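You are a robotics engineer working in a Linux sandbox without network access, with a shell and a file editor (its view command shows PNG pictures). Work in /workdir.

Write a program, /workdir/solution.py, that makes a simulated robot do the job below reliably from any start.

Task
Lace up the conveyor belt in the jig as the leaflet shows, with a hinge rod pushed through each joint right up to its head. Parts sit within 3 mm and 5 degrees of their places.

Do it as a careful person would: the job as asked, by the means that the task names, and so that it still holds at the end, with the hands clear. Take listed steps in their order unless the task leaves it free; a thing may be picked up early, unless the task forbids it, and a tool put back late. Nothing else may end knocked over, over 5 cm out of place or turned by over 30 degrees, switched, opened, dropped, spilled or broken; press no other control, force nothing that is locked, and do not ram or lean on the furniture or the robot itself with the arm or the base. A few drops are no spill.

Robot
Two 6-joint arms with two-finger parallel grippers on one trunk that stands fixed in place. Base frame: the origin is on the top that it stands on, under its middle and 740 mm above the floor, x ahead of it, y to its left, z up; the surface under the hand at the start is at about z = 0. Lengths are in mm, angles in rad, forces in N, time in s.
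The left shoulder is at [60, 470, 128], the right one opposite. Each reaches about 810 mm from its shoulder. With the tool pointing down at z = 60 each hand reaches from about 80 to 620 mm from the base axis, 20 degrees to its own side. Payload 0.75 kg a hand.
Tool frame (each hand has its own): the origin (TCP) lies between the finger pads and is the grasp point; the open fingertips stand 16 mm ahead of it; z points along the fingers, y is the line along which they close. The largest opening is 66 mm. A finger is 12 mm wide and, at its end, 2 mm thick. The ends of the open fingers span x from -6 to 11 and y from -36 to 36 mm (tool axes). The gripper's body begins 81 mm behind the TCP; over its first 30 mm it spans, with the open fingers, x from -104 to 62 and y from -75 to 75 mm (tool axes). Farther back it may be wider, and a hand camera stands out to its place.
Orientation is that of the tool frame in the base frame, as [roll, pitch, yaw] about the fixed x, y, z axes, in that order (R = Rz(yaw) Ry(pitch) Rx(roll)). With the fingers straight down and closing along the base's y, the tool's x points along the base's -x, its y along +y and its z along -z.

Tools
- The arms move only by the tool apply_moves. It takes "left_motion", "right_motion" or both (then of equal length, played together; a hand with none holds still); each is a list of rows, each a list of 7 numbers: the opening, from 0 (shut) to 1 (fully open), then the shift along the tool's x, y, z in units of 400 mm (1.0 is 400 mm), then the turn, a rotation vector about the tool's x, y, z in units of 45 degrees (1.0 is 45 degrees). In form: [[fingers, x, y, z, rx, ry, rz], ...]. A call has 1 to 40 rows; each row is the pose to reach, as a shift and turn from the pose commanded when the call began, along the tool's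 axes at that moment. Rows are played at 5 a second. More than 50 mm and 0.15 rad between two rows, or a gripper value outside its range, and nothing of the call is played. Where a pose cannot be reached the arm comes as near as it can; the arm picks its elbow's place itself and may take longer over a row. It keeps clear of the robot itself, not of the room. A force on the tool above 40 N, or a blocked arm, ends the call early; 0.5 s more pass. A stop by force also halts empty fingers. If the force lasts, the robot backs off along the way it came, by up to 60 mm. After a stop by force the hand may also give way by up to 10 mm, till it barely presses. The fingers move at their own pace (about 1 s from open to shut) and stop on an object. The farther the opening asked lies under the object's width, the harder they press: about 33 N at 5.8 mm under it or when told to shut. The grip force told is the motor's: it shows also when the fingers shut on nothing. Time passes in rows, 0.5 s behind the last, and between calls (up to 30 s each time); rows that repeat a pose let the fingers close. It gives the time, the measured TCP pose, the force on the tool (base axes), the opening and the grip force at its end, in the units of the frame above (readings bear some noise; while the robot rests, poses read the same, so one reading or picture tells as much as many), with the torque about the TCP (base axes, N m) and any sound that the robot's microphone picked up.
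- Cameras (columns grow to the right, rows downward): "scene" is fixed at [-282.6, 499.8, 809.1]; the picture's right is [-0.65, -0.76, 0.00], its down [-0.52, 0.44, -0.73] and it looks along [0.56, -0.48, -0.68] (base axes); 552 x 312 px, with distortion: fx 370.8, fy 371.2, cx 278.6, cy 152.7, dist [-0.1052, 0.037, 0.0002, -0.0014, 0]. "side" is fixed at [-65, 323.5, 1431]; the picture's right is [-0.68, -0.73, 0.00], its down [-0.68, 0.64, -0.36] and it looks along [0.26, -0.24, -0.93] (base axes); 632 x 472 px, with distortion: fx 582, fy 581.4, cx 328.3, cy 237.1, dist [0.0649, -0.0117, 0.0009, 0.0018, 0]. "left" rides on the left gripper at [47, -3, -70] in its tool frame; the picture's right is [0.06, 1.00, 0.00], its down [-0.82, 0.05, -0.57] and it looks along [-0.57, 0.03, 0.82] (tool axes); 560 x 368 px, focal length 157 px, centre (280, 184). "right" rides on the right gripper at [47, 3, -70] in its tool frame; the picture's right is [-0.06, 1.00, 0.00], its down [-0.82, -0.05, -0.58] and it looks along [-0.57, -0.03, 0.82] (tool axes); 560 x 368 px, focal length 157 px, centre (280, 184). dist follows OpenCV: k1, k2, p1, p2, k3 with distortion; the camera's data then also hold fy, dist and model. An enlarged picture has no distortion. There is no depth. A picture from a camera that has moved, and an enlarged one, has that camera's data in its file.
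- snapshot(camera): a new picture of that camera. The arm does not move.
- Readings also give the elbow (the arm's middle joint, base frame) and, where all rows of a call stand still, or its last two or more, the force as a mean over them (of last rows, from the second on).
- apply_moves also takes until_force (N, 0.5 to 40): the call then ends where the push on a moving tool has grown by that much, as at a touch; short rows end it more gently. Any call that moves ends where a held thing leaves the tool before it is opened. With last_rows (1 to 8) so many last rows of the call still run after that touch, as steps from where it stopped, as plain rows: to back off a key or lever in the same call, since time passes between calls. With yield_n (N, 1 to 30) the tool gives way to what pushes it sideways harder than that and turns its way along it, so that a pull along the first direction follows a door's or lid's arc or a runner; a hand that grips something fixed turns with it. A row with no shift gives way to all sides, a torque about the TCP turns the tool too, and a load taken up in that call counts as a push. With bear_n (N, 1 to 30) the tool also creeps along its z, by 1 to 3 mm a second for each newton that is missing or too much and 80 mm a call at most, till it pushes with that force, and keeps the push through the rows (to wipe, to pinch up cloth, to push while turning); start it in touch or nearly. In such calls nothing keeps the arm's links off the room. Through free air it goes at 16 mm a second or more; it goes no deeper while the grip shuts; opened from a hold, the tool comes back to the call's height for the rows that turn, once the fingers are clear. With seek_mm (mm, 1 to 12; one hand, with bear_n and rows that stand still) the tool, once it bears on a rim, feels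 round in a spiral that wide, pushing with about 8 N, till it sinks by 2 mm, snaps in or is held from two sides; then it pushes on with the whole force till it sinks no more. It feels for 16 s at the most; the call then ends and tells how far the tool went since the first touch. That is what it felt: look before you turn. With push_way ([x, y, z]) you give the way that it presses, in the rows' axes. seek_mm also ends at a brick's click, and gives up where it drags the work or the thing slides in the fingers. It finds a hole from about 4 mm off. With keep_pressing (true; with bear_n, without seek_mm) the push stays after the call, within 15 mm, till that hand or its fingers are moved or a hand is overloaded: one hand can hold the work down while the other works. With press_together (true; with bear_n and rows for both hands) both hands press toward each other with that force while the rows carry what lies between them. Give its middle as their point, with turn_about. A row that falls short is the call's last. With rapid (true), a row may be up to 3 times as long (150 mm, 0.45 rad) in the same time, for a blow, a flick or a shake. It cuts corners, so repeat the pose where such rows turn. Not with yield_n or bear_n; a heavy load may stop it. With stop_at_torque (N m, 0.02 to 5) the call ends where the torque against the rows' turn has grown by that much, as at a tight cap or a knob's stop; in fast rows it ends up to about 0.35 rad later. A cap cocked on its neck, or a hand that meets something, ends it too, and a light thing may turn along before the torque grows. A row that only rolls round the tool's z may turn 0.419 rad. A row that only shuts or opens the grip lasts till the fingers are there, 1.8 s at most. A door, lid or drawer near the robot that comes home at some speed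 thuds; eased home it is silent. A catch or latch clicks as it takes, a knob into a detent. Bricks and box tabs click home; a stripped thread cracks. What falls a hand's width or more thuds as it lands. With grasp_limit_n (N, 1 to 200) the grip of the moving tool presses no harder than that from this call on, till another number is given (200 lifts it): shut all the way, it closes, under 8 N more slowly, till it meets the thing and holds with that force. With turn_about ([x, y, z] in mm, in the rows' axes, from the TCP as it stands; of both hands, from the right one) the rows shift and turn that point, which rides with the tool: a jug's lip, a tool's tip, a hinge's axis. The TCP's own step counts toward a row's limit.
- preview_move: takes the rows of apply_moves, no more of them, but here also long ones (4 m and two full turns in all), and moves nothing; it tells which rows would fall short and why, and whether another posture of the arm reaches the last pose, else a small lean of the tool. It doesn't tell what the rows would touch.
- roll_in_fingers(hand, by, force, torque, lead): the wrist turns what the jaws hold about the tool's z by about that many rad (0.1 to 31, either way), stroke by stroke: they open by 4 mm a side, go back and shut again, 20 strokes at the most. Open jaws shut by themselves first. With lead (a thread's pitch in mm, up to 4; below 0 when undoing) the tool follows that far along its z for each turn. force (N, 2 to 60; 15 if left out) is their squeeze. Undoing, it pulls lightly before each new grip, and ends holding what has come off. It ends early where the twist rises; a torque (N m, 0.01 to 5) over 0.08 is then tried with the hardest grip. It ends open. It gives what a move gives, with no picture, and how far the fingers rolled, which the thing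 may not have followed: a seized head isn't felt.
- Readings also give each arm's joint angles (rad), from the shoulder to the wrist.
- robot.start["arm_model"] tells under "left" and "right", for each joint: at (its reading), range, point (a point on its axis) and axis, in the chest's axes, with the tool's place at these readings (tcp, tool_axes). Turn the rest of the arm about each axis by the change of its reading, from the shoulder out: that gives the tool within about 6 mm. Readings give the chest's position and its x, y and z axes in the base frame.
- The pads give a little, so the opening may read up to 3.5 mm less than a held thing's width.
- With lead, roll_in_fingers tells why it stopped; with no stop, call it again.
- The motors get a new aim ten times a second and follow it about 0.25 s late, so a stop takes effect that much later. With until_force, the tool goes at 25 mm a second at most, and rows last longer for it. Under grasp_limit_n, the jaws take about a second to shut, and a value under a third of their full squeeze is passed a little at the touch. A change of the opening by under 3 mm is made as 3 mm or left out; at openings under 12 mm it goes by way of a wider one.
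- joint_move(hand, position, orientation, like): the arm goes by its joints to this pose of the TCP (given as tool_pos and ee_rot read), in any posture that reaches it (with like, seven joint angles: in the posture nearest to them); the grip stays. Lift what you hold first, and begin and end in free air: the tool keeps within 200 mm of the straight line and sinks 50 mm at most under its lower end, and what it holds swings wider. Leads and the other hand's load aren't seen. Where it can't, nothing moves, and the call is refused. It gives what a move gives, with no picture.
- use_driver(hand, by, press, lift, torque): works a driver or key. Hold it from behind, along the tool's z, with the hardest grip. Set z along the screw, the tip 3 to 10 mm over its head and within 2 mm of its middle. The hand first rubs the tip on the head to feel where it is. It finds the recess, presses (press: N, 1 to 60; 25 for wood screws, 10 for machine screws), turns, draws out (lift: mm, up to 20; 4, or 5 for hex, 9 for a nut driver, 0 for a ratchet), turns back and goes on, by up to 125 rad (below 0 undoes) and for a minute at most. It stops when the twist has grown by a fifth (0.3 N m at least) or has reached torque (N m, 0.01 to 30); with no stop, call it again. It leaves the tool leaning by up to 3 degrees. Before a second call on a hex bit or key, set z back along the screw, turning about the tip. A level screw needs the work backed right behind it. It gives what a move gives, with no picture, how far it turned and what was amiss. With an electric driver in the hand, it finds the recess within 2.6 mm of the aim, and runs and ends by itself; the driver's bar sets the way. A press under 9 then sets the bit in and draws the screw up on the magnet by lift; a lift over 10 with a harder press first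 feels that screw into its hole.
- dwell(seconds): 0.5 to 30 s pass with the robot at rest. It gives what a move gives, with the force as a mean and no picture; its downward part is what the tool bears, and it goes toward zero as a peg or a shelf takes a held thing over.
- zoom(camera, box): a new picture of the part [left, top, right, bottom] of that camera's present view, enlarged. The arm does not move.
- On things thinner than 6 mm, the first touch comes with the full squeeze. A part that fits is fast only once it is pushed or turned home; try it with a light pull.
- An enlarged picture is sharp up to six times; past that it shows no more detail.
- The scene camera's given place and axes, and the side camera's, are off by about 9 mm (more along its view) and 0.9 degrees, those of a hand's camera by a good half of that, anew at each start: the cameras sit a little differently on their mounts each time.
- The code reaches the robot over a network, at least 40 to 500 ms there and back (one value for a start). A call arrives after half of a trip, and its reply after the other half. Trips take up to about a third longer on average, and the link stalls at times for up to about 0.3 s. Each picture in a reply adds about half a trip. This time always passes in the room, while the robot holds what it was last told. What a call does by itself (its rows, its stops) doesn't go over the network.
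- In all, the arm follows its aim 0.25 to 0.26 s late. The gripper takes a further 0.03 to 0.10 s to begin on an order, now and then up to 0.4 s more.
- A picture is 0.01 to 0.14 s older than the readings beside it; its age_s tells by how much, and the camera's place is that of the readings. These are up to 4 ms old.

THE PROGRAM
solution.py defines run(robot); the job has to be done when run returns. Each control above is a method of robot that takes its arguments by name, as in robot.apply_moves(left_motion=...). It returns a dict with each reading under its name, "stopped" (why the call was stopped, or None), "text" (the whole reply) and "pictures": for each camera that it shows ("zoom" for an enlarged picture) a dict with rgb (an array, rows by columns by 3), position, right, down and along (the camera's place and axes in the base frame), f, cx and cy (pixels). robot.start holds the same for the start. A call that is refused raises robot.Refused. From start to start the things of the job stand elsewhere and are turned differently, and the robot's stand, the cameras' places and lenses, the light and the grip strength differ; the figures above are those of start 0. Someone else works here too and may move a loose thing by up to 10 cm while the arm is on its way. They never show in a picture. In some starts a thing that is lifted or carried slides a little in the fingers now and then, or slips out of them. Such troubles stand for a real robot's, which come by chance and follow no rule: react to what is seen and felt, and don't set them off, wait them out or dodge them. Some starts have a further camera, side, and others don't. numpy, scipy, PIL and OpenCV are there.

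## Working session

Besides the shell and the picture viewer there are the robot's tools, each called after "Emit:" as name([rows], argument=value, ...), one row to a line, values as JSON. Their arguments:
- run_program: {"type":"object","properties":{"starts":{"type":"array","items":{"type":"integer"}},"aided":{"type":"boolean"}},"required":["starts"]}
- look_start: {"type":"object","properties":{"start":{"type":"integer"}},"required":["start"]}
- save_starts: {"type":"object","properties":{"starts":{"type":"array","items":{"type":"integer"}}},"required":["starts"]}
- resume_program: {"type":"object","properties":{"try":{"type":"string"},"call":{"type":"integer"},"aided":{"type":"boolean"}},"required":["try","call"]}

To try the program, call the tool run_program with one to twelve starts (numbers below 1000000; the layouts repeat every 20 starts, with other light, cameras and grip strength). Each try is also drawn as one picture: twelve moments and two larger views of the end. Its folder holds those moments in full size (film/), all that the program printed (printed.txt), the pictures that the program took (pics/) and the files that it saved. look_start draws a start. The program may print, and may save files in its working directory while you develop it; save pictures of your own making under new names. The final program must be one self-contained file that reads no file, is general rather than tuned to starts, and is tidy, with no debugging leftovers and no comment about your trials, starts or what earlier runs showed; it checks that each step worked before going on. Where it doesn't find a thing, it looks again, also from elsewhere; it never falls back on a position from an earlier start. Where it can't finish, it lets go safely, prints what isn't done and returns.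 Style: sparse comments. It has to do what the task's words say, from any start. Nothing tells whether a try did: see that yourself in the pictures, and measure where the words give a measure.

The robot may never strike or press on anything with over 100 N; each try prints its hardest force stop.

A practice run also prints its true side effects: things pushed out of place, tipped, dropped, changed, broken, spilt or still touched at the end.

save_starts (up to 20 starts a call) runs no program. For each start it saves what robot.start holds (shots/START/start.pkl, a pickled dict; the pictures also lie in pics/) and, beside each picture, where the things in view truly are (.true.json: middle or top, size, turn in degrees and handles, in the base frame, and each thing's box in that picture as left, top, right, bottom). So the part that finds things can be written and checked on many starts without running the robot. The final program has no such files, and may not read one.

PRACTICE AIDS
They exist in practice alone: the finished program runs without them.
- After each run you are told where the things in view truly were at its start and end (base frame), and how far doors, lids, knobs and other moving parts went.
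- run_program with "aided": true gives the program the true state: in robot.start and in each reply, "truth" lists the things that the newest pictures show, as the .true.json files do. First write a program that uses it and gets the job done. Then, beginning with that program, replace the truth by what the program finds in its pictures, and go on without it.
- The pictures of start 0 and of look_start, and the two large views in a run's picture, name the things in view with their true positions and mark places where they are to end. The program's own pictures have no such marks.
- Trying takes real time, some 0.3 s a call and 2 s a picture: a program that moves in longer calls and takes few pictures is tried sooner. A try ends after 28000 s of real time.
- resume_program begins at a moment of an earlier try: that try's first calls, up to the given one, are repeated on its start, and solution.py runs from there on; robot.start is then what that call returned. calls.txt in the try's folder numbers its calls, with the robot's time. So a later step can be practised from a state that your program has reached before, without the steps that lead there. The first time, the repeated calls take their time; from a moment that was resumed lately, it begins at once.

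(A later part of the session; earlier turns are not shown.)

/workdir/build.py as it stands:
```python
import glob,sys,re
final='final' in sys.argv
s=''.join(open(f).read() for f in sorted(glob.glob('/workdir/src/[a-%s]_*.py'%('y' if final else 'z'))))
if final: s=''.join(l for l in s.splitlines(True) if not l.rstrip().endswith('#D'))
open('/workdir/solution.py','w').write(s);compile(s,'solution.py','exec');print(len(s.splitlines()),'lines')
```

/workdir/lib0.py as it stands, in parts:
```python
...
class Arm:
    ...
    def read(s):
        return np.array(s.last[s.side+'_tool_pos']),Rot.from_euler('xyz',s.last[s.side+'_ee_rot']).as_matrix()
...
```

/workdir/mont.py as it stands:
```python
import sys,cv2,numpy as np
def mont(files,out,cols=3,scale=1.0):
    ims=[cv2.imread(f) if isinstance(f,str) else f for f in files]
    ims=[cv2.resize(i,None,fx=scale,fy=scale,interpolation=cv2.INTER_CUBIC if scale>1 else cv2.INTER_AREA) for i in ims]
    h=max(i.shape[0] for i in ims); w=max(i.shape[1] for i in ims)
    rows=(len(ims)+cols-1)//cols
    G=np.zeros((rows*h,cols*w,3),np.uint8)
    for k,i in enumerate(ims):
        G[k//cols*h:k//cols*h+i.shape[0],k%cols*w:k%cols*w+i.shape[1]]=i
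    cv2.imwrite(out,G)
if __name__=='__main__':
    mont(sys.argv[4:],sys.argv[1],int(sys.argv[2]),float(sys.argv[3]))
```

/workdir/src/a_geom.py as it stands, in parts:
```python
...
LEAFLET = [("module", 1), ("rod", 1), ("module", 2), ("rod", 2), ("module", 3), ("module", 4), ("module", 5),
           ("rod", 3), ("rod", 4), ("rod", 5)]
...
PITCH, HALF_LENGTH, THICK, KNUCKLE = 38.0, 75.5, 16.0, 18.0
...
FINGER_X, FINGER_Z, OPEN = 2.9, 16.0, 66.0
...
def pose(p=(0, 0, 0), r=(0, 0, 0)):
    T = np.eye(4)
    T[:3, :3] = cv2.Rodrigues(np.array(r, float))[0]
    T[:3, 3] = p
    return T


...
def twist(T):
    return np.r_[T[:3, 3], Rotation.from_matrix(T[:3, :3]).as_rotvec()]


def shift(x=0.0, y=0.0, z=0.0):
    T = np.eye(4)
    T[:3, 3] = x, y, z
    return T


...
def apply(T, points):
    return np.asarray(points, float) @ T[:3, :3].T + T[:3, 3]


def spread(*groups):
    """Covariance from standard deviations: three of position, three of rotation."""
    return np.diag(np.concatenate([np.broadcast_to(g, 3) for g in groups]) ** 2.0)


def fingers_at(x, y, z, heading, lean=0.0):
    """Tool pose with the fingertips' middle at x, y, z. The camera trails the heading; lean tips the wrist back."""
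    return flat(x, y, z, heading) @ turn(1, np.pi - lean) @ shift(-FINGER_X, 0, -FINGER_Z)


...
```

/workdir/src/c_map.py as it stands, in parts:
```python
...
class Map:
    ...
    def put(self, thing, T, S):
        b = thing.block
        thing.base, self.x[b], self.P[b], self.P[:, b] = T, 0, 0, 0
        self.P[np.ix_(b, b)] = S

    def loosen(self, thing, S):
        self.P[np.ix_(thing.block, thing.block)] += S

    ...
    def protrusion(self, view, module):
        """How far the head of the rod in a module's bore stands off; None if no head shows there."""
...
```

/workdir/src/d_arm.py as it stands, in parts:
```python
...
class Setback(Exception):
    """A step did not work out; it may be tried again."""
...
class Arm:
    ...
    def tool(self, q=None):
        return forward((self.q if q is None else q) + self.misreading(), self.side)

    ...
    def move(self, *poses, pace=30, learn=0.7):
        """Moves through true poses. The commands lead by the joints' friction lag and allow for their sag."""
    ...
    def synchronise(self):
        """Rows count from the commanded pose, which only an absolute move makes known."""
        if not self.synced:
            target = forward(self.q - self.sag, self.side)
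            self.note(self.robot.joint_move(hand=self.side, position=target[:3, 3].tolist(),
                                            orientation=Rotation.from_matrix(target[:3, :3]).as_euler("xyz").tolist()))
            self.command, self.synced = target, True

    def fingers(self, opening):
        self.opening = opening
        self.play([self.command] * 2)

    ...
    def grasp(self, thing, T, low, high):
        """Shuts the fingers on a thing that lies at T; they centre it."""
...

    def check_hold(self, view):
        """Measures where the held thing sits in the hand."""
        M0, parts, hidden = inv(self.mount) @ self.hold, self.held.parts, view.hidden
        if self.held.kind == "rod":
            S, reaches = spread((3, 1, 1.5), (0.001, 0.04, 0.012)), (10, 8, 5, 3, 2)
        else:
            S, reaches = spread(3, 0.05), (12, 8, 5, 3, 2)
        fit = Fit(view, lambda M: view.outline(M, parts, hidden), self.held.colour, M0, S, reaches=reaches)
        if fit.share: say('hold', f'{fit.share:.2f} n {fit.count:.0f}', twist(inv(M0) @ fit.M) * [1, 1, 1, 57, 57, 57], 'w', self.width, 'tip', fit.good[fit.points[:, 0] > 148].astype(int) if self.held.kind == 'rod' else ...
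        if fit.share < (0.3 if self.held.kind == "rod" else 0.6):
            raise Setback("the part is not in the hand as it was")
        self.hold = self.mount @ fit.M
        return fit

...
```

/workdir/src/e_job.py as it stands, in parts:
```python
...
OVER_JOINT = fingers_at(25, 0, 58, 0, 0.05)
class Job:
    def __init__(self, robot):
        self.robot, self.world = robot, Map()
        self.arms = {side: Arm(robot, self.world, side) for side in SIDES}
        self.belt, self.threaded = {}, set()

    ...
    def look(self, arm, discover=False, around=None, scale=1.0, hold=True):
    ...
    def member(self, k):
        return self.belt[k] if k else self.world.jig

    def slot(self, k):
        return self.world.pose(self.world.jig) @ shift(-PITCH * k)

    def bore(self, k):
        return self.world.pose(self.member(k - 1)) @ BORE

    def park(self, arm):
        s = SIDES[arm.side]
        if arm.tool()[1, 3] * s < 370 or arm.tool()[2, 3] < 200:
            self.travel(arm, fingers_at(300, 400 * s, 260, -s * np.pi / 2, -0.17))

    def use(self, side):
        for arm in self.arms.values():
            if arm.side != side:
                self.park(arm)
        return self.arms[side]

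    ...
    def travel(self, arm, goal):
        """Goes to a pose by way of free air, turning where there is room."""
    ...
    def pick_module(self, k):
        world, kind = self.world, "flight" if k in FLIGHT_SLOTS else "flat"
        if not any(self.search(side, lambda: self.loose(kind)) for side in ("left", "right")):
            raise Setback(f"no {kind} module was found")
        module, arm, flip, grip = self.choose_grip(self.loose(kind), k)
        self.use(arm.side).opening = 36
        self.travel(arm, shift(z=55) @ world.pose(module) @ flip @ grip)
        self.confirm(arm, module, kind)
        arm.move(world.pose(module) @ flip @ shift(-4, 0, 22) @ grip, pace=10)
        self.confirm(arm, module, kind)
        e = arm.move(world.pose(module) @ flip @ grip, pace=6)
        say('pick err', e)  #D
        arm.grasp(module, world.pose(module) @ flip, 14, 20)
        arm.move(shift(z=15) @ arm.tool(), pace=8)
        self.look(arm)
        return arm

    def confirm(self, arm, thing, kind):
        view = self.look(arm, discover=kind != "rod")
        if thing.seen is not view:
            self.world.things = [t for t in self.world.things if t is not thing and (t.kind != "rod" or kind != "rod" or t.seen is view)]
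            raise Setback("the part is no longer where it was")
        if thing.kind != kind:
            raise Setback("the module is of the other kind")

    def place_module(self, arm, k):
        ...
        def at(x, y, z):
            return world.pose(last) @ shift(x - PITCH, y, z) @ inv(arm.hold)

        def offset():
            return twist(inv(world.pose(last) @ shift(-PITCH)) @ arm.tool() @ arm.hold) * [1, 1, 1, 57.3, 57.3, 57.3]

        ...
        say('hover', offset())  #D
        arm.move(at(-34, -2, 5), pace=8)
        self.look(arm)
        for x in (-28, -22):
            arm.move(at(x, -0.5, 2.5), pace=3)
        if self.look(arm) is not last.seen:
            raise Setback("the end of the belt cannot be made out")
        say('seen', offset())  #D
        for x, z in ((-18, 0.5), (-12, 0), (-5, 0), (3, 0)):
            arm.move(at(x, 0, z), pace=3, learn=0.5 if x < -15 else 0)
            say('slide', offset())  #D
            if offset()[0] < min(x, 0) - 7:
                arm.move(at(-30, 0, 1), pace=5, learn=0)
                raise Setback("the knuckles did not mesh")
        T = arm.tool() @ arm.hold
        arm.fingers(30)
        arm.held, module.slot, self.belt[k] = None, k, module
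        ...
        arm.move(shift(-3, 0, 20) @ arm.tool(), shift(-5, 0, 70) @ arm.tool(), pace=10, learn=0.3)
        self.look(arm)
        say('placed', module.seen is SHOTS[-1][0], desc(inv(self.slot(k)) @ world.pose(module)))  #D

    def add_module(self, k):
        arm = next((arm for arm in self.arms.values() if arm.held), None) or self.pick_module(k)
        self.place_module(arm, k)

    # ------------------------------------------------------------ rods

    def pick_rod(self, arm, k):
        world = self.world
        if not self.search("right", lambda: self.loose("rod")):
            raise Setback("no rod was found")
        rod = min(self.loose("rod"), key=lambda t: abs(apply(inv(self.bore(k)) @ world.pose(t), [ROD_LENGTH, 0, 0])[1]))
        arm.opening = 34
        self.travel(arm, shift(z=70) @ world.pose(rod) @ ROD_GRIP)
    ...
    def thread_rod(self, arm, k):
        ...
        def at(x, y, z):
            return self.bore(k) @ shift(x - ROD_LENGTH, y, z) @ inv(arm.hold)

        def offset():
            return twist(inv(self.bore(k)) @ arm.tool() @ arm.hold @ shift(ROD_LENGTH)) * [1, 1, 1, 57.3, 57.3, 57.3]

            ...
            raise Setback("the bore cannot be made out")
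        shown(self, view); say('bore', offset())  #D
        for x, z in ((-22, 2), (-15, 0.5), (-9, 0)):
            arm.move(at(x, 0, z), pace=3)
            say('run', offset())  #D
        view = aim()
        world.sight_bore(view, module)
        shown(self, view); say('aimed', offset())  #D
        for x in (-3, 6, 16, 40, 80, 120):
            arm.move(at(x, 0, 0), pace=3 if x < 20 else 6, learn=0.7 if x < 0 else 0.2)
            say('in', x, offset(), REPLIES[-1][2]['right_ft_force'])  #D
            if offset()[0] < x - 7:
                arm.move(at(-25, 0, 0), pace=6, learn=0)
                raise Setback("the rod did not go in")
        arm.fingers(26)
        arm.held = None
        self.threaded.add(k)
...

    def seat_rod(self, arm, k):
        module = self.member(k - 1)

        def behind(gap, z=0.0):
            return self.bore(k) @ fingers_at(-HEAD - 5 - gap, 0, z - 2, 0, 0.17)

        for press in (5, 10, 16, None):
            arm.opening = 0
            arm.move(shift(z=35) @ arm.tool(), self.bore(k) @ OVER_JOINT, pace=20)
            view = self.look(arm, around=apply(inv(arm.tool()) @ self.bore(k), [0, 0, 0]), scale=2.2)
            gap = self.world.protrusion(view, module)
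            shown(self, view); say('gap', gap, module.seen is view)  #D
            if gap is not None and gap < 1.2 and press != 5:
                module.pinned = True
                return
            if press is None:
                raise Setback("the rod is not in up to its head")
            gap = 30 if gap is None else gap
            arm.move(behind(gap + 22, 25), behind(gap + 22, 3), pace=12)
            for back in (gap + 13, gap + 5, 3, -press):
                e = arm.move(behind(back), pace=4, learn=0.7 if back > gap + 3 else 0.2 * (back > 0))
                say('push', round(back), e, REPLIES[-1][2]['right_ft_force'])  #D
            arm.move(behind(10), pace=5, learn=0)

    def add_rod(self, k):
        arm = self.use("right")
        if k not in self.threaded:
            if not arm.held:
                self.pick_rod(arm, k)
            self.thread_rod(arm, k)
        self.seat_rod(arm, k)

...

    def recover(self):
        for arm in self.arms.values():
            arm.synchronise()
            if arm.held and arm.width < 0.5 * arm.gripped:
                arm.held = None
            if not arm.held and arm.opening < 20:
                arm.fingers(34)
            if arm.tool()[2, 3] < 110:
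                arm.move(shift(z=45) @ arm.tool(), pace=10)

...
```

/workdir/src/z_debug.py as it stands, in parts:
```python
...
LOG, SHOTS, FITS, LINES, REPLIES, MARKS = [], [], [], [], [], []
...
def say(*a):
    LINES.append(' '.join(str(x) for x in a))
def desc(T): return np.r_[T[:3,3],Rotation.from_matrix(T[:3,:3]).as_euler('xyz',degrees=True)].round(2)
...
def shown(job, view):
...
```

```bash
cd /workdir && cp -r src src_bak1 && grep -v "^route" runs/015_start1/log.txt | sed -n '22,135p' | cut -c1-200
```

```text
slide [-17.4  -1.2   1.2  -0.4  -0.2  -0. ]
slide [-13.8   0.6  -0.3   0.1   0.   -0. ]
slide [-5.8  0.4 -0.   0.2 -0.  -0.1]
slide [ 1.4  0.6 -0.1  0.2  0.1  0. ]
  [14] call 39 l flight1:0.91/75/s0.8 end0:1.00/12/s0.6 flat:0.99/134/s0.6 rod:0.99/49/s0.2 rod:0.97/33/s0.4 rod:0.92/14/s0.3
placed True [-0.1  0.8 -0.  -0.1 -0.1  0.1]
  [15] call 42 r rod:1.00/79/s0.4 rod:1.00/51/s0.7 rod:0.96/53/s0.8 rod:0.93/36/s1.0 rod:0.75/39/s0.6 rod*:0.75/39/s0.6 flight1:0.94/16/s1.2
  [16] call 44 r rod:0.97/81/s0.3 rod:0.88/42/s0.4 rod:1.00/52/s0.2 rod:0.88/29/s0.6 rod:0.67/29/s2.1 rod*:0.65/29/s1.8 flight1:0.92/18/s0.4
rod pick err [ 1.4 -0.2 -0.6]
  [17] call 47 r rod:0.95/82/s0.3 rod:0.87/38/s0.3 rod:0.98/53/s0.2 rod:0.75/24/s0.4 rod*:0.81/26/s0.3 rod:0.55/22/s0.7 rod*:0.55/22/s0.6 flight1:0.89/19/s0.8
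width 4.6
  [18] call 51 r flight1:0.94/42/s0.9 end0:0.96/17/s1.0 flat:1.00/9/s1.1
hold 0.99 n 67 [-0.1 -0.1  0.5 -0.   3.2  0.1] w 4.6 tip [1 1 1 1 1]
  [19] call 53 r rod:0.94/15/s0.6 rod:0.83/25/s0.8 rod:0.93/25/s1.1
tip [-12.   -3.   16.2  -0.5   2.8   0.1]
  [20] call 55 r
mouth 1.06 0.75 -1.0
bore [-29.7  -2.2   5.4   0.2  -0.2  -0.5]
run [-22.3   0.3   1.3   0.1   0.1   0.1]
run [-14.7  -0.1   0.5  -0.2   0.2   0.1]
run [-8.6 -0.2 -0.4  0.3 -0.1 -0. ]
hold 0.98 n 66 [-0.4  0.   0.7 -0.   0.2  0. ] w 4.6 tip [1 1 1 1 1]
  [21] call 59 r
mouth 1.13 0.5 0.0
aimed [-9.  -0.5 -0.2  0.3  0.1 -0.1]
in -3 [-3.   0.3 -0.8  0.   0.2  0. ] [-4.8, -4.5, 0.1]
in 6 [ 6.3 -0.1  0.8 -0.3  0.1 -0.1] [-5.5, -4.6, -0.1]
in 16 [15.5  0.1 -0.3 -0.3  0.2 -0.3] [-5.0, -4.8, 0.0]
in 40 [38.5 -0.1  0.7  0.3  0.  -0.2] [-5.3, -4.5, 0.6]
in 80 [79.9  0.1  0.3  0.1 -0.2 -0. ] [-5.2, -6.4, 0.9]
in 120 [116.8  -1.1  -0.    0.    0.2   0. ] [-5.5, -8.8, 2.5]
  [22] call 69 r flight1:0.98/50/s0.8 end0:0.82/15/s0.4
head 0.95 n 16 [-33.3  -0.8   0. ]
gap 33.28687544552106 True
push 46 [ 0.4 -0.6  0.9] [-5.5, -5.8, 0.0]
push 38 [-0.4 -0.5 -0.2] [-5.4, -5.6, 0.3]
push 3 [ 0.3  0.  -1.4] [-5.2, -6.9, -0.5]
push -5 [ 1.7 -6.5 -1.8] [-8.4, -12.4, 1.0]
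  [23] call 77 r flight1:0.98/53/s0.3 end0:0.74/14/s0.3 end0*:0.74/14/s0.3
head 1.00 n 14 [-0.3 -0.2  0. ]
gap 0.2971089242967171 True
grip left [355.9 229.8  -0.2] [-27.9   9.5  18.7 180.  -15.   -0. ] room 17 slack 71
  [24] call 80 l flat:0.93/189/s1.1 flat:0.94/58/s1.1 flat:0.88/68/s1.0
  [25] call 82 l flat:0.09/22/s5.1 flat*:0.58/109/s22.3 flat:0.90/63/s0.5 flat:0.94/84/s1.0 flat*:1.00/76/s0.5
SETBACK add_module (2,) the part is no longer where it was
grip left [173.5 269.1  10.5] [-27.9   9.5  18.7 180.  -15.   -0. ] room 24 slack 74
  [26] call 86 l flat:0.93/187/s0.9 flat:0.97/125/s0.6
  [27] call 88 l flat:0.95/262/s0.8 flat:0.95/76/s1.0
pick err [1.  0.1 1.2]
width 17.5
hold 0.93 n 304 [ 0.7 -0.  -0.1 -0.2 -0.2 -0.3] w 17.5 tip 
  [28] call 92 l flat:0.96/78/s0.9
hold 0.88 n 284 [-0.1  0.   0.2  0.2  0.   0. ] w 17.5 tip 
  [29] call 94 l flight1:0.84/110/s0.7 flat:1.00/66/s1.5 flat:0.99/61/s0.9 rod:0.97/15/s0.7
hover [-33.    2.1  17.    1.2   0.6   0.3]
hold 0.92 n 292 [ 0.  -0.  -0.  -0.  -0.1  0. ] w 17.5 tip 
  [30] call 96 l flight1:0.76/75/s0.6 flat:0.99/52/s0.6 flat:0.98/47/s0.5 rod:1.00/10/s0.5
hold 0.91 n 287 [-0.  0. -0. -0.  0.  0.] w 17.5 tip 
  [31] call 99 l flight1:0.84/127/s0.8 flat:1.00/70/s0.6 flat:1.00/50/s0.5
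seen [-24.3  -0.5   3.3   0.1  -0.1  -0.1]
slide [-17.   -0.4   0.7  -0.5   0.2   0. ]
slide [-14.3  -0.4   1.   -0.3  -0.   -0. ]
slide [-5.9 -0.6 -0.   0.  -0.   0.4]
slide [ 1.1 -1.5 -0.  -0.1  0.1  0.2]
  [32] call 106 l flat2:0.90/64/s0.3 flight1:1.00/16/s0.7 end0:1.00/10/s0.6 flat:1.00/153/s0.8 flat:0.98/68/s0.6 rod:0.97/59/s1.0 rod:0.96/44/s0.3 rod:0.94/8/s0.5
placed True [ 0.7 -0.2  0.1  0.1 -0.1  0.2]
  [33] call 109 r rod:1.00/79/s0.8 rod:0.98/45/s1.0 rod:0.85/36/s0.6 rod:1.00/36/s0.4 flat2:1.00/11/s1.3 flight1:0.81/7/s0.9
  [34] call 111 r rod:0.93/78/s0.3 rod:0.88/41/s0.5 rod:0.79/26/s0.9 rod:0.97/29/s0.5 flat2:1.00/8/s1.1 flight1:0.86/10/s1.0
rod pick err [ 0.  -0.5 -0.5]
  [35] call 114 r rod:0.99/85/s0.3 rod:0.90/42/s0.5 rod:0.47/14/s1.0 rod*:0.52/16/s0.8 rod:1.00/27/s0.6 flight1:1.00/14/s1.1
width 4.6
  [36] call 118 r flat2:0.88/43/s0.7 flight1:0.64/10/s0.6 flight1*:0.64/10/s0.6 end0:1.00/10/s1.1 flat:1.00/9/s1.2
hold 1.00 n 68 [-0.3  0.   0.7 -0.   2.9 -0.1] w 4.6 tip [1 1 1 1 1]
  [37] call 120 r rod:0.95/16/s0.5 rod:0.98/34/s0.5 rod:0.86/32/s0.6
tip [-11.4  -3.4  19.1  -0.5   2.4  -0.5]
  [38] call 122 r rod:0.96/64/s0.5
mouth 0.92 -0.25 0.5
bore [-29.8  -0.4   5.3   0.2  -0.2  -0.2]
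run [-22.4   0.6   1.8   0.1   0.1  -0.1]
run [-15.6  -0.5  -0.1   0.1   0.1  -0.1]
run [-8.5 -1.4  0.6 -0.1  0.  -0.1]
hold 1.00 n 68 [ 0.  -0.   0.1  0.  -0.1  0. ] w 4.6 tip [1 1 1 1 1]
  [39] call 126 r
mouth 0.98 0.25 0.0
aimed [-8.5 -1.5  0.8 -0.1 -0.1 -0.1]
in -3 [-2.6  1.3 -0.1  0.   0.  -0.1] [-4.3, -4.9, 1.1]
in 6 [ 4.9  0.3 -0.7  0.3  0.1  0.2] [-4.3, -4.9, 0.7]
in 16 [16.2  0.5  0.2  0.  -0.2  0.2] [-4.9, -4.4, -0.1]
in 40 [39.   1.  -0.1 -0.  -0.1  0.2] [-4.3, -5.2, 0.1]
in 80 [80.5 -0.  -0.4  0.   0.1  0.1] [-4.7, -6.2, 0.6]
in 120 [118.6  -0.9  -1.   -0.2   0.3   0.1] [-6.3, -7.7, 1.3]
  [40] call 136 r flat2:0.98/50/s0.8 flight1:0.73/11/s2.2 flight1*:0.80/11/s2.0 end0:1.00/13/s1.6
head 1.00 n 16 [-31.4  -1.3   0. ]
gap 31.43673973762775 True
push 44 [-0.3  0.1  0.2] [-5.0, -5.5, 0.9]
push 36 [ 1.  -1.1  0. ] [-4.8, -6.8, 0.6]
push 3 [-1.4  0.2 -0.9] [-4.8, -7.0, 0.8]
push -5 [ 0.9 -6.7 -1.9] [-8.8, -13.9, 2.1]
  [41] call 144 r flat2:0.98/52/s0.9 flight1:0.57/8/s0.9 flight1*:0.57/8/s0.9 end0:1.00/13/s1.2
head 1.00 n 13 [-0.5 -0.3  0. ]
gap 0.5495596566010725 False
grip left [263.7 201.8  -6.7] [-27.9   9.5  18.7 180.  -15.   -0. ] room 24 slack 72
  [42] call 147 l flat:0.93/183/s0.7 flat:0.95/133/s1.0
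  [43] call 149 l flat:0.94/257/s0.4 flat:0.90/137/s0.7
pick err [ 0.6 -0.7  0.4]
width 17.5
hold 0.94 n 318 [ 1.   0.4 -0.2 -0.4 -0.2 -0.1] w 17.5 tip 
  [44] call 153 l flat:0.97/128/s0.4
hold 0.92 n 307 [ 0.  -0.   0.1  0.1 -0.1  0. ] w 17.5 tip 
  [45] call 155 l flat2:0.82/115/s0.5 flat:1.00/69/s2.1
hover [-30.9   0.1  22.3   1.    0.3   0. ]
hold 0.92 n 308 [ 0.  -0.  -0.   0.  -0.1  0. ] w 17.5 tip 
  [46] call 157 l flat2:0.76/77/s0.8
hold 0.93 n 307 [-0.   0.   0.  -0.   0.1  0. ] w 17.5 tip 
```

View /workdir/runs/015_start1/film.png

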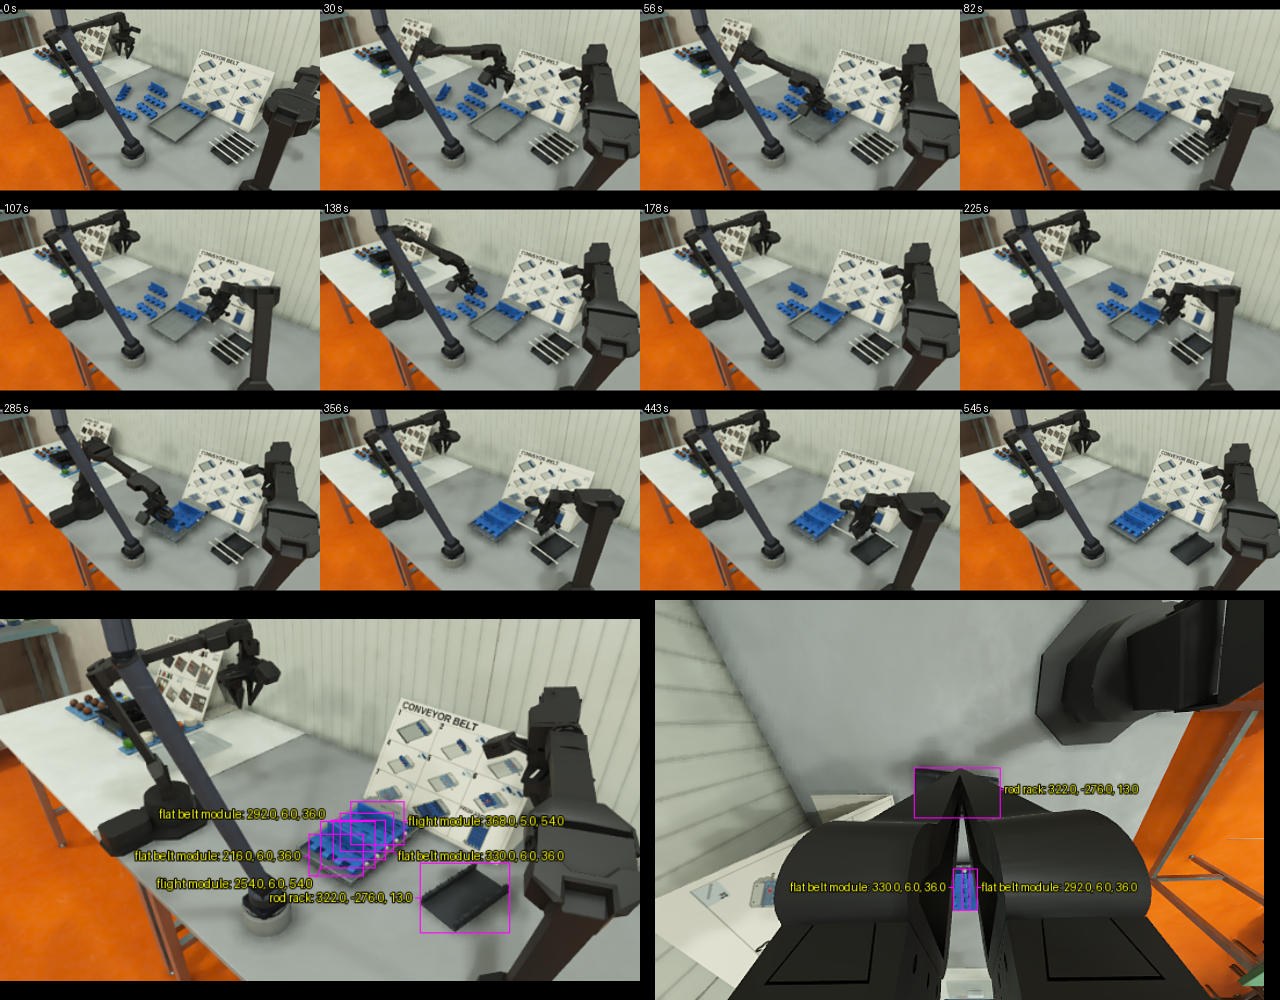

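```bash
cd /workdir && grep -v "^route" runs/015_start1/log.txt | grep -B22 -A22 "SETBACK add_rod" | cut -c1-170; echo; grep -v "^route" runs/015_start2/log.txt | sed -n '7,60p' | cut -c1-170; python mont.py pics/m1.png 3 1.1 runs/015_start1/v0{24,25,19,20,21,23}.jpg
```

```text
rod pick err [-0.8 -0.9 -1.2]
  [65] call 219 r rod:0.97/83/s0.3 rod:0.77/34/s0.6 rod:0.78/25/s0.4 flight4:0.87/14/s1.0 flight1:1.00/17/s0.6
width 4.6
  [66] call 223 r flat3:1.00/14/s0.4 flat2:0.86/13/s0.4 flight4:0.89/14/s1.2 flight1:0.80/8/s1.7 flat5:0.80/47/s1.6 end0:0.83/9/s0.6
hold 1.00 n 71 [-0.5  0.1  0.4 -0.   0.  -0.2] w 4.6 tip [1 1 1 1 1 1]
  [67] call 225 r rod:0.75/36/s0.7 rod*:0.84/40/s0.7
tip [-9.8 -2.2 24.4 -0.4 -0.4 -0.5]
  [68] call 227 r
mouth 1.05 -0.25 1.0
bore [-30.8  -0.3   4.5   0.2   0.2  -0.2]
run [-23.5  -0.3   2.6  -0.   -0.   -0.1]
run [-14.6  -0.7   0.7   0.1  -0.   -0.1]
run [-8.7  0.6 -0.4  0.  -0.1 -0.1]
hold 1.00 n 71 [-0.1 -0.   0.1 -0.  -0.  -0. ] w 4.6 tip [1 1 1 1 1 1]
  [69] call 231 r
mouth 1.05 0.25 0.0
aimed [-8.8  0.4 -0.3  0.  -0.1 -0.1]
in -3 [-3.7  0.8 -0.5  0.2 -0.   0.4] [-4.1, -4.3, -0.8]
in 6 [4.6 0.  0.1 0.  0.  0.1] [-3.6, -4.7, 0.2]
in 16 [15.7  0.3 -0.3  0.1 -0.   0.1] [-4.6, -4.3, -0.3]
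in 40 [39.9  0.1 -0.3  0.   0.1  0.1] [-4.0, -5.2, -0.4]
in 80 [62.9 -5.  -7.8  0.5  2.  -0.6] [-10.1, -22.3, 7.4]
SETBACK add_rod (3,) the rod did not go in
  [70] call 240 r flat3:0.58/9/s0.6 flat3*:0.55/8/s0.5 flat2:0.74/12/s0.4 flat2*:0.65/11/s0.6 flight4:0.53/8/s1.2 flight4*:0.49/8/s0.7 flat5:0.78/46/s1.5 end0:0.59/7/s0.5
hold 1.00 n 73 [-0.9 -0.   0.3 -0.  -1.2  0. ] w 4.6 tip [1 1 1 1 1 1]
  [71] call 242 r rod:0.88/40/s0.7
tip [-10.5  -2.1  28.6  -0.6  -1.3  -0.2]
  [72] call 244 r
mouth 1.00 0.25 -0.5
bore [-30.2   0.3   4.6   0.1  -0.1   0. ]
run [-22.4   0.7   1.5  -0.1  -0.1   0.1]
run [-15.3   0.3   1.1  -0.   -0.1   0. ]
run [-9.3  0.9 -0.7  0.1  0.   0.2]
hold 1.00 n 74 [-0.1  0.   0.  -0.  -0.1 -0. ] w 4.6 tip [1 1 1 1 1 1]
  [73] call 248 r
mouth 1.13 0.25 -0.25
aimed [-9.3  0.7 -0.2  0.1 -0.1  0.1]
in -3 [-3.2 -0.8 -0.2 -0.1 -0.1 -0. ] [-4.7, -4.8, 0.4]
in 6 [ 5.4 -0.4  0.9  0.  -0.  -0.1] [-4.5, -4.6, -0.3]
in 16 [16.7 -0.3  0.1  0.   0.1 -0.2] [-4.7, -5.0, -0.6]
in 40 [40.5 -0.5  0.1  0.1  0.2 -0.2] [-4.1, -5.3, 0.6]
in 80 [79.  -2.1 -0.9 -0.1  0.4 -0.4] [-4.0, -6.9, 1.6]
in 120 [116.1  -1.8  -1.9   0.1   0.9  -0. ] [-6.2, -11.9, 4.8]
  [74] call 258 r flat3:1.00/16/s0.6 flat2:0.66/10/s0.9 flat2*:0.66/10/s1.0 flight4:0.94/16/s2.0 flight1:1.00/9/s1.9 flat5:1.00/20/s1.3
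head 0.84 n 14 [-33.1   0.    0. ]

map rod[ 247. -335.   79.]0 rod[ 317. -350.   79.]0 rod[ 385. -363.   79.]0 rod[ 283. -343.   79.]0 end[454.   7.  -0.]0 flat[106. 174.  44.]-142 rod[ 351. -356.   79.]0 
grip left [331.3 440.9 122.1] [-27.9   9.5  18.7 180.  -15.   -0. ] room 24 slack 57
  [9] call 20 l flight:0.94/202/s0.8 flat:1.00/52/s0.4 flight:0.96/62/s1.2
  [10] call 22 l flight:0.89/287/s1.3 flat:1.00/43/s0.6 flight:1.00/38/s0.7
pick err [ 0.2 -0.2  0.5]
width 17.7
hold 0.79 n 347 [ 1.  -0.5 -0.   0.   0.2  0.1] w 17.7 tip 
  [11] call 26 l flat:1.00/33/s0.4
hold 0.81 n 353 [ 0.   0.1 -0.  -0.2 -0.9 -0.1] w 17.7 tip 
  [12] call 29 l end0:0.88/134/s1.3 flat:0.99/77/s1.2 rod:1.00/19/s0.6
hover [-31.9  -2.7  23.9  -0.2  -0.6  -0.1]
hold 0.73 n 314 [-0.1  0.1  0.   0.   0.4  0. ] w 17.7 tip 
  [13] call 31 l end0:0.96/71/s0.9
hold 0.70 n 296 [-0.  -0.   0.1  0.   0.4  0. ] w 17.7 tip 
  [14] call 34 l end0:0.82/144/s1.0
seen [-21.1  -0.2   2.6   0.2   0.4  -0.3]
slide [-18.   -0.7   1.3  -0.3  -0.1   0.2]
slide [-15.1  -1.6   1.4   0.    0.1   0.2]
slide [-15.1  -4.5   1.    0.    0.5  -0.2]
SETBACK add_module (1,) the knuckles did not mesh
hold 0.77 n 334 [ 0.2 -0.1  0.1 -0.5 -1.3  0.1] w 17.5 tip 
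  [15] call 41 l end0:0.91/96/s0.7 flat:1.00/73/s0.9 rod:1.00/33/s0.4
hover [-26.5  -2.9  33.2  -0.9  -1.6   0.3]
hold 0.79 n 339 [-0.1  0.1  0.  -0.   0.1  0. ] w 17.5 tip 
  [16] call 43 l end0:0.87/58/s0.8
hold 0.79 n 338 [ 0.  0.  0. -0. -0.  0.] w 17.5 tip 
  [17] call 46 l end0:0.77/122/s0.9
seen [-22.9  -0.5   3.4   0.2  -0.1  -0. ]
slide [-18.   -1.7   1.7  -0.2  -0.1  -0.1]
slide [-15.2  -2.4   1.5  -0.3   0.2  -0.3]
slide [-14.9  -4.    0.7   0.3   0.7  -0.5]
SETBACK add_module (1,) the knuckles did not mesh
hold 0.74 n 323 [ 0.3  0.   0.4 -0.4 -1.3  0.3] w 17.5 tip 
  [18] call 53 l end0:0.91/102/s0.6 flat:1.00/75/s0.7 rod:0.99/24/s0.4
hover [-24.8  -1.3  29.1  -0.5  -1.6   0.3]
hold 0.79 n 342 [-0.1  0.1 -0.   0.   0.1 -0. ] w 17.5 tip 
  [19] call 55 l end0:0.86/81/s0.8
hold 0.79 n 338 [-0.  0.  0.  0. -0.  0.] w 17.5 tip 
  [20] call 58 l end0:0.82/116/s0.4
seen [-23.2  -0.7   2.4   0.1   0.2  -0.1]
slide [-16.2  -0.8   2.2  -0.1  -0.1  -0.2]
slide [-14.8  -0.6   2.1   0.1   0.1  -0.3]
slide [-5.9  0.7 -0.8  0.3  0.1  0.2]
slide [ 1.3  0.8 -0.5  0.3 -0.   0.1]
  [21] call 65 l flight1:0.89/91/s1.1 end0:1.00/14/s1.3 flat:0.99/132/s0.9 flight:1.00/71/s0.9 rod:1.00/38/s0.4 rod:0.98/20/s0.3 rod:1.00/19/s0.7
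placed True [ 0.1 -0.7  0.1 -0.2 -0.1  0.3]
  [22] call 68 r rod:1.00/80/s0.9 rod:1.00/42/s1.4 rod:0.92/36/s1.2 rod:0.83/42/s2.0 rod:0.80/49/s1.2 flight1:0.94/17/s1.3
  [23] call 70 r rod:0.94/82/s0.3 rod:0.88/30/s1.2 rod:0.72/25/s0.5 rod*:0.79/27/s1.2 rod:0.65/30/s1.1 rod*:0.57/26/s1.1 rod:0.70/37/s1.2 rod*:0.69/37/s1.2 flight1:0.92/1
rod pick err [ 0.3 -0.1 -0.6]
  [24] call 73 r rod:0.97/85/s0.4 rod:0.79/24/s0.8 rod:0.68/21/s1.0 rod*:0.76/23/s0.8 rod:0.75/28/s1.2 flight1:0.96/21/s0.8
width 4.8
  [25] call 77 r flight1:0.94/47/s0.7 end0:1.00/15/s1.1 flight:1.00/18/s0.8
hold 1.00 n 64 [ 0.1  0.   0.5  0.  -0.  -0.1] w 4.8 tip [1 1 1 1 1]
  [26] call 79 r rod:0.90/17/s0.9
```

View /workdir/pics/m1.png

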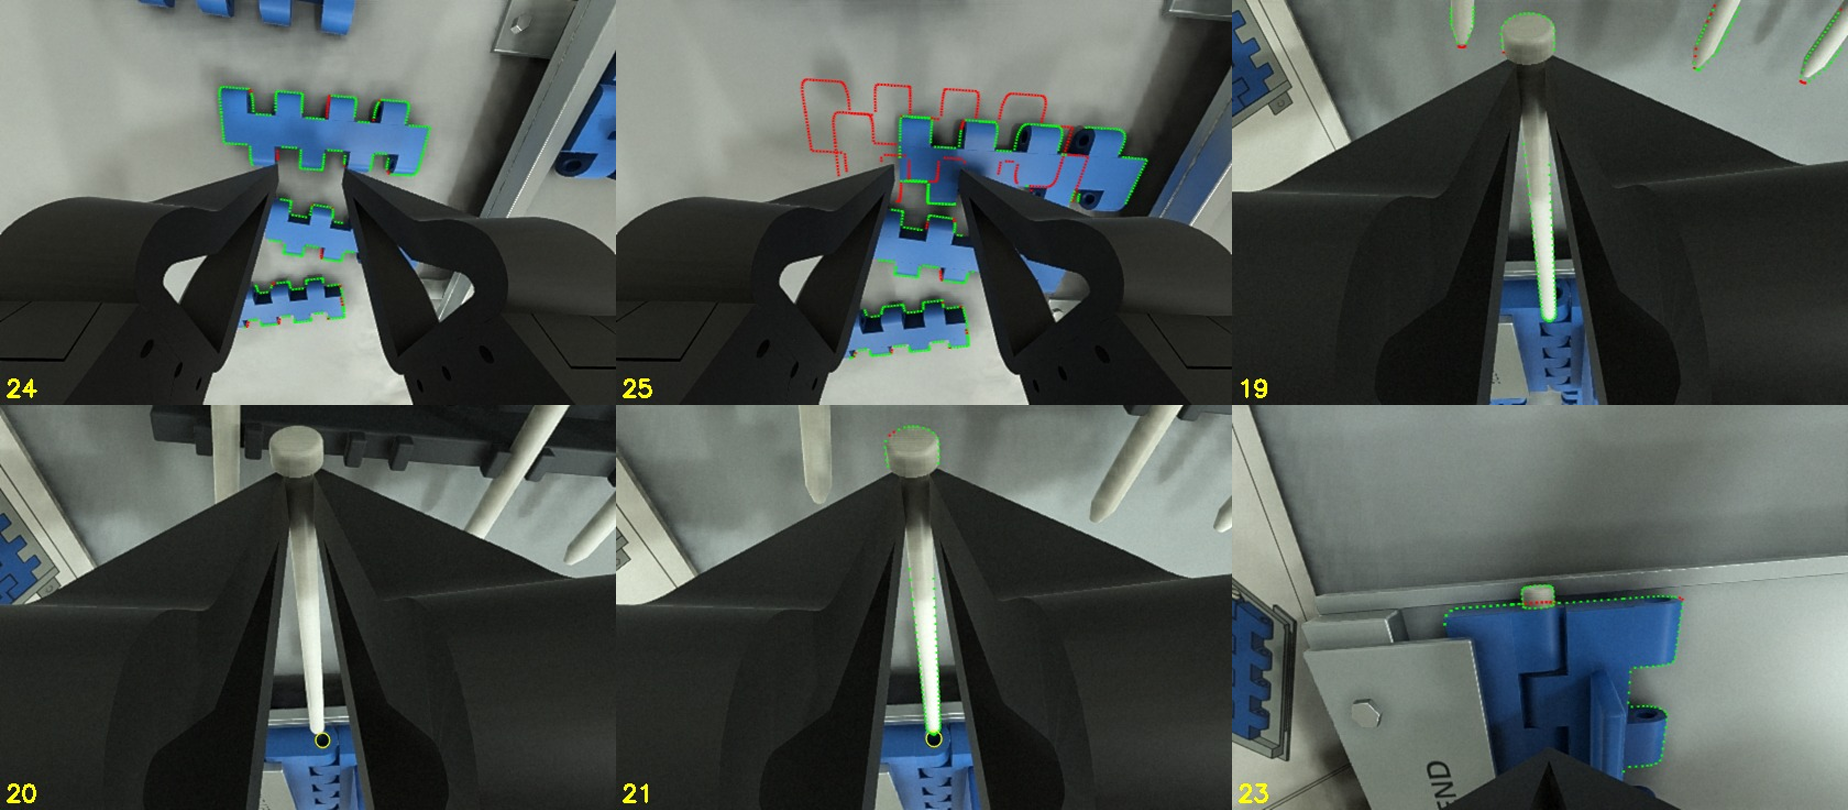

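```bash
cd /workdir && export OPENBLAS_NUM_THREADS=1 && python - <<'E'
p='src/e_job.py';s=open(p).read()
def rep(a,b):
    global s
    assert s.count(a)==1,(s.count(a),a)
    s=s.replace(a,b)
rep('''        say('pick err', e)  #D
        arm.grasp(''','''        say('pick err', e)  #D
        self.confirm(arm, module, kind)
        arm.grasp(''')
rep(s[s.index("        for x, z in ((-18, 0.5), (-12, 0), (-5, 0), (3, 0)):"):s.index("    # ------------------------------------------------------------ rods")],'''        arm.move(at(-18.5, 0.2, 1), pace=3, learn=0.5)
        say('slide', offset())  #D
        for x, sweeps in ((-9, (0.2, 2.5, -2, 3.5, -3)), (3, (0, 1.5, -1.5))):
            for y in sweeps:
                arm.move(at(x, y, 0), pace=2.5, learn=0)
                say('slide', x, y, offset())  #D
                if offset()[0] > x - 4.5:
                    break
            else:
                arm.move(at(-30, 0, 1), pace=5, learn=0)
                raise Setback("the knuckles did not mesh")
        arm.release(30)
        module.slot, self.belt[k] = k, module
        world.put(module, world.pose(last) @ shift(-PITCH), spread((3, 2, 0.3), (0.004, 0.004, 0.02)))
        world.things.append(module)
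        arm.move(shift(-3, 0, 20) @ arm.tool(), pace=10, learn=0.3)

    def close_up(self, arm, k):
        """Checks that module k lies in its place, and pushes it up to the belt if it is short."""
        world, module = self.world, self.belt[k]

        def behind(gap, z=0.0):
            return self.slot(k) @ fingers_at(-32 - gap, 9.5, 6 + z, np.pi, -0.2)

        for _ in range(3):
            arm.opening = 30
            self.travel(arm, behind(-8, 70))
            view = self.look(arm)
            x, y, _, _, _, yaw = twist(inv(self.slot(k)) @ world.pose(module))
            say('placed', module.seen is view, desc(inv(self.slot(k)) @ world.pose(module)))  #D
            if module.seen is not view or x < -12 or abs(y) > 4 or abs(yaw) > 0.08:
                world.things.remove(self.belt.pop(k))
                self.look(arm, discover=True)
                raise Setback("the module does not lie in its place")
            if (inv(world.pose(self.member(k - 1))) @ world.pose(module))[0, 3] > -PITCH - 1.3 and x > -2:
                return
            arm.opening = 0
            arm.move(behind(8 - x, 25), behind(8 - x), pace=8)
            arm.move(behind(-4), behind(4), pace=3, learn=0)
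            self.shake_belt()

    def shake_belt(self):
        for module in self.belt.values():
            self.world.loosen(module, spread((0.7, 0.7, 0.05), (0, 0, 0.005)))

    def add_module(self, k):
        arm = next((arm for arm in self.arms.values() if arm.held), self.arms["left"])
        if k not in self.belt:
            arm = arm if arm.held else self.pick_module(k)
            self.place_module(arm, k)
        self.close_up(self.use(arm.side), k)

''')
rep(s[s.index("        for x in (-3, 6, 16, 40, 80, 120):"):s.index("    def seat_rod")],'''        arm.move(at(-3, 0, 0), pace=3)
        for x in (8, 24, 43, 62, 81, 100, 117):
            for y, z in ((0, 0), (0, 1.5), (1.5, 0), (-1.5, 0), (0, -1.5)):
                arm.move(at(x, y, z), pace=3 if x < 10 else 5, learn=0)
                say('in', x, y, z, offset(), REPLIES[-1][2]['right_ft_force'])  #D
                if offset()[0] > x - 5:
                    break
                arm.move(at(offset()[0] - 6, 0, 0), pace=4, learn=0)
            else:
                arm.move(at(-25, 0, 0), pace=6, learn=0)
                raise Setback("the rod did not go in")
        arm.release(26)
        module.pinned = True
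        arm.move(shift(z=25) @ arm.tool(), pace=8, learn=0.3)

''')
rep(s[s.index("        for press in (5, 10, 16, None):"):s.index("            gap = 30 if gap is None else gap")],'''        for press, allowed in ((5, -9), (10, 1.0), (15, 1.5), (None, 2.0)):
            self.shake_belt()
            arm.opening = 0
            arm.move(shift(z=35) @ arm.tool(), self.bore(k) @ OVER_JOINT, pace=20)
            view = self.look(arm, around=apply(inv(arm.tool()) @ self.bore(k), [0, 0, 0]), scale=2.2)
            gap = self.world.protrusion(view, module)
            shown(self, view); say('gap', gap, module.seen is view)  #D
            if gap is not None and gap < allowed:
                return
            if press is None:
                raise Setback("the rod is not in up to its head")
''')
rep("gap = 30 if gap is None else gap","gap = 36 if gap is None else gap")
rep("learn=0.7 if back > gap + 3 else 0.2 * (back > 0))","learn=0.7 * (back > gap + 3))")
rep("        if k not in self.threaded:","        if not self.member(k - 1).pinned:")
rep("self.belt, self.threaded = {}, set()","self.belt = {}")
rep(s[s.index("    def recover(self):"):],'''    def put_back(self, arm):
        """Lays the held part down where it was taken from."""
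        thing, goal = arm.held, arm.origin @ inv(arm.hold)
        self.travel(arm, shift(z=40) @ goal)
        self.look(arm, hold=False)
        arm.move(shift(z=10) @ goal, pace=8)
        arm.move(shift(z=0.5) @ goal, pace=4, learn=0)
        arm.release(34)
        self.world.put(thing, arm.origin, spread((5, 5, 0.3), (0.003, 0.003, 0.05)))
        self.world.things.append(thing)
        arm.move(shift(z=50) @ arm.tool(), pace=10)

    def recover(self, regrip):
        for arm in self.arms.values():
            arm.synchronise()
            if arm.held and arm.width < 0.5 * arm.gripped:
                arm.held = None
            if not arm.held and arm.opening < 20:
                arm.fingers(30)
            if arm.tool()[2, 3] < 110:
                arm.move(shift(z=45) @ arm.tool(), pace=10)
            if arm.held and regrip:
                self.put_back(arm)

    def attempt(self, action, *args):
        """Runs a step, and again after each setback; every third time with a new grip."""
        for tries in range(9):
            try:
                if tries:
                    self.recover(tries % 3 == 0)
                action(*args)
                return True
            except (Setback, self.robot.Refused) as trouble:
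                print(f"{action.__name__}{args}: {trouble}")
                say('SETBACK', action.__name__, args, trouble)  #D
        return False

    def leave(self):
        self.recover(regrip=True)
        for arm in self.arms.values():
            arm.opening = OPEN
            self.park(arm)


def run(robot):
    job = Job(robot)
    todo = list(LEAFLET)
    if job.attempt(job.survey):
        while todo and job.attempt(job.add_module if todo[0][0] == "module" else job.add_rod, todo[0][1]):
            todo.pop(0)
    job.attempt(job.leave)
    print("Not done: " + ", ".join(f"{what} {k}" for what, k in todo) if todo else "The belt is laced.")
''')
open(p,'w').write(s)
p='src/d_arm.py';s=open(p).read()
rep('''    def check_hold(self, view):''','''    def release(self, opening):
        self.held = None
        self.fingers(opening)

    def check_hold(self, view):''')
open(p,'w').write(s)
E
python build.py
```

```text
1244 lines
```

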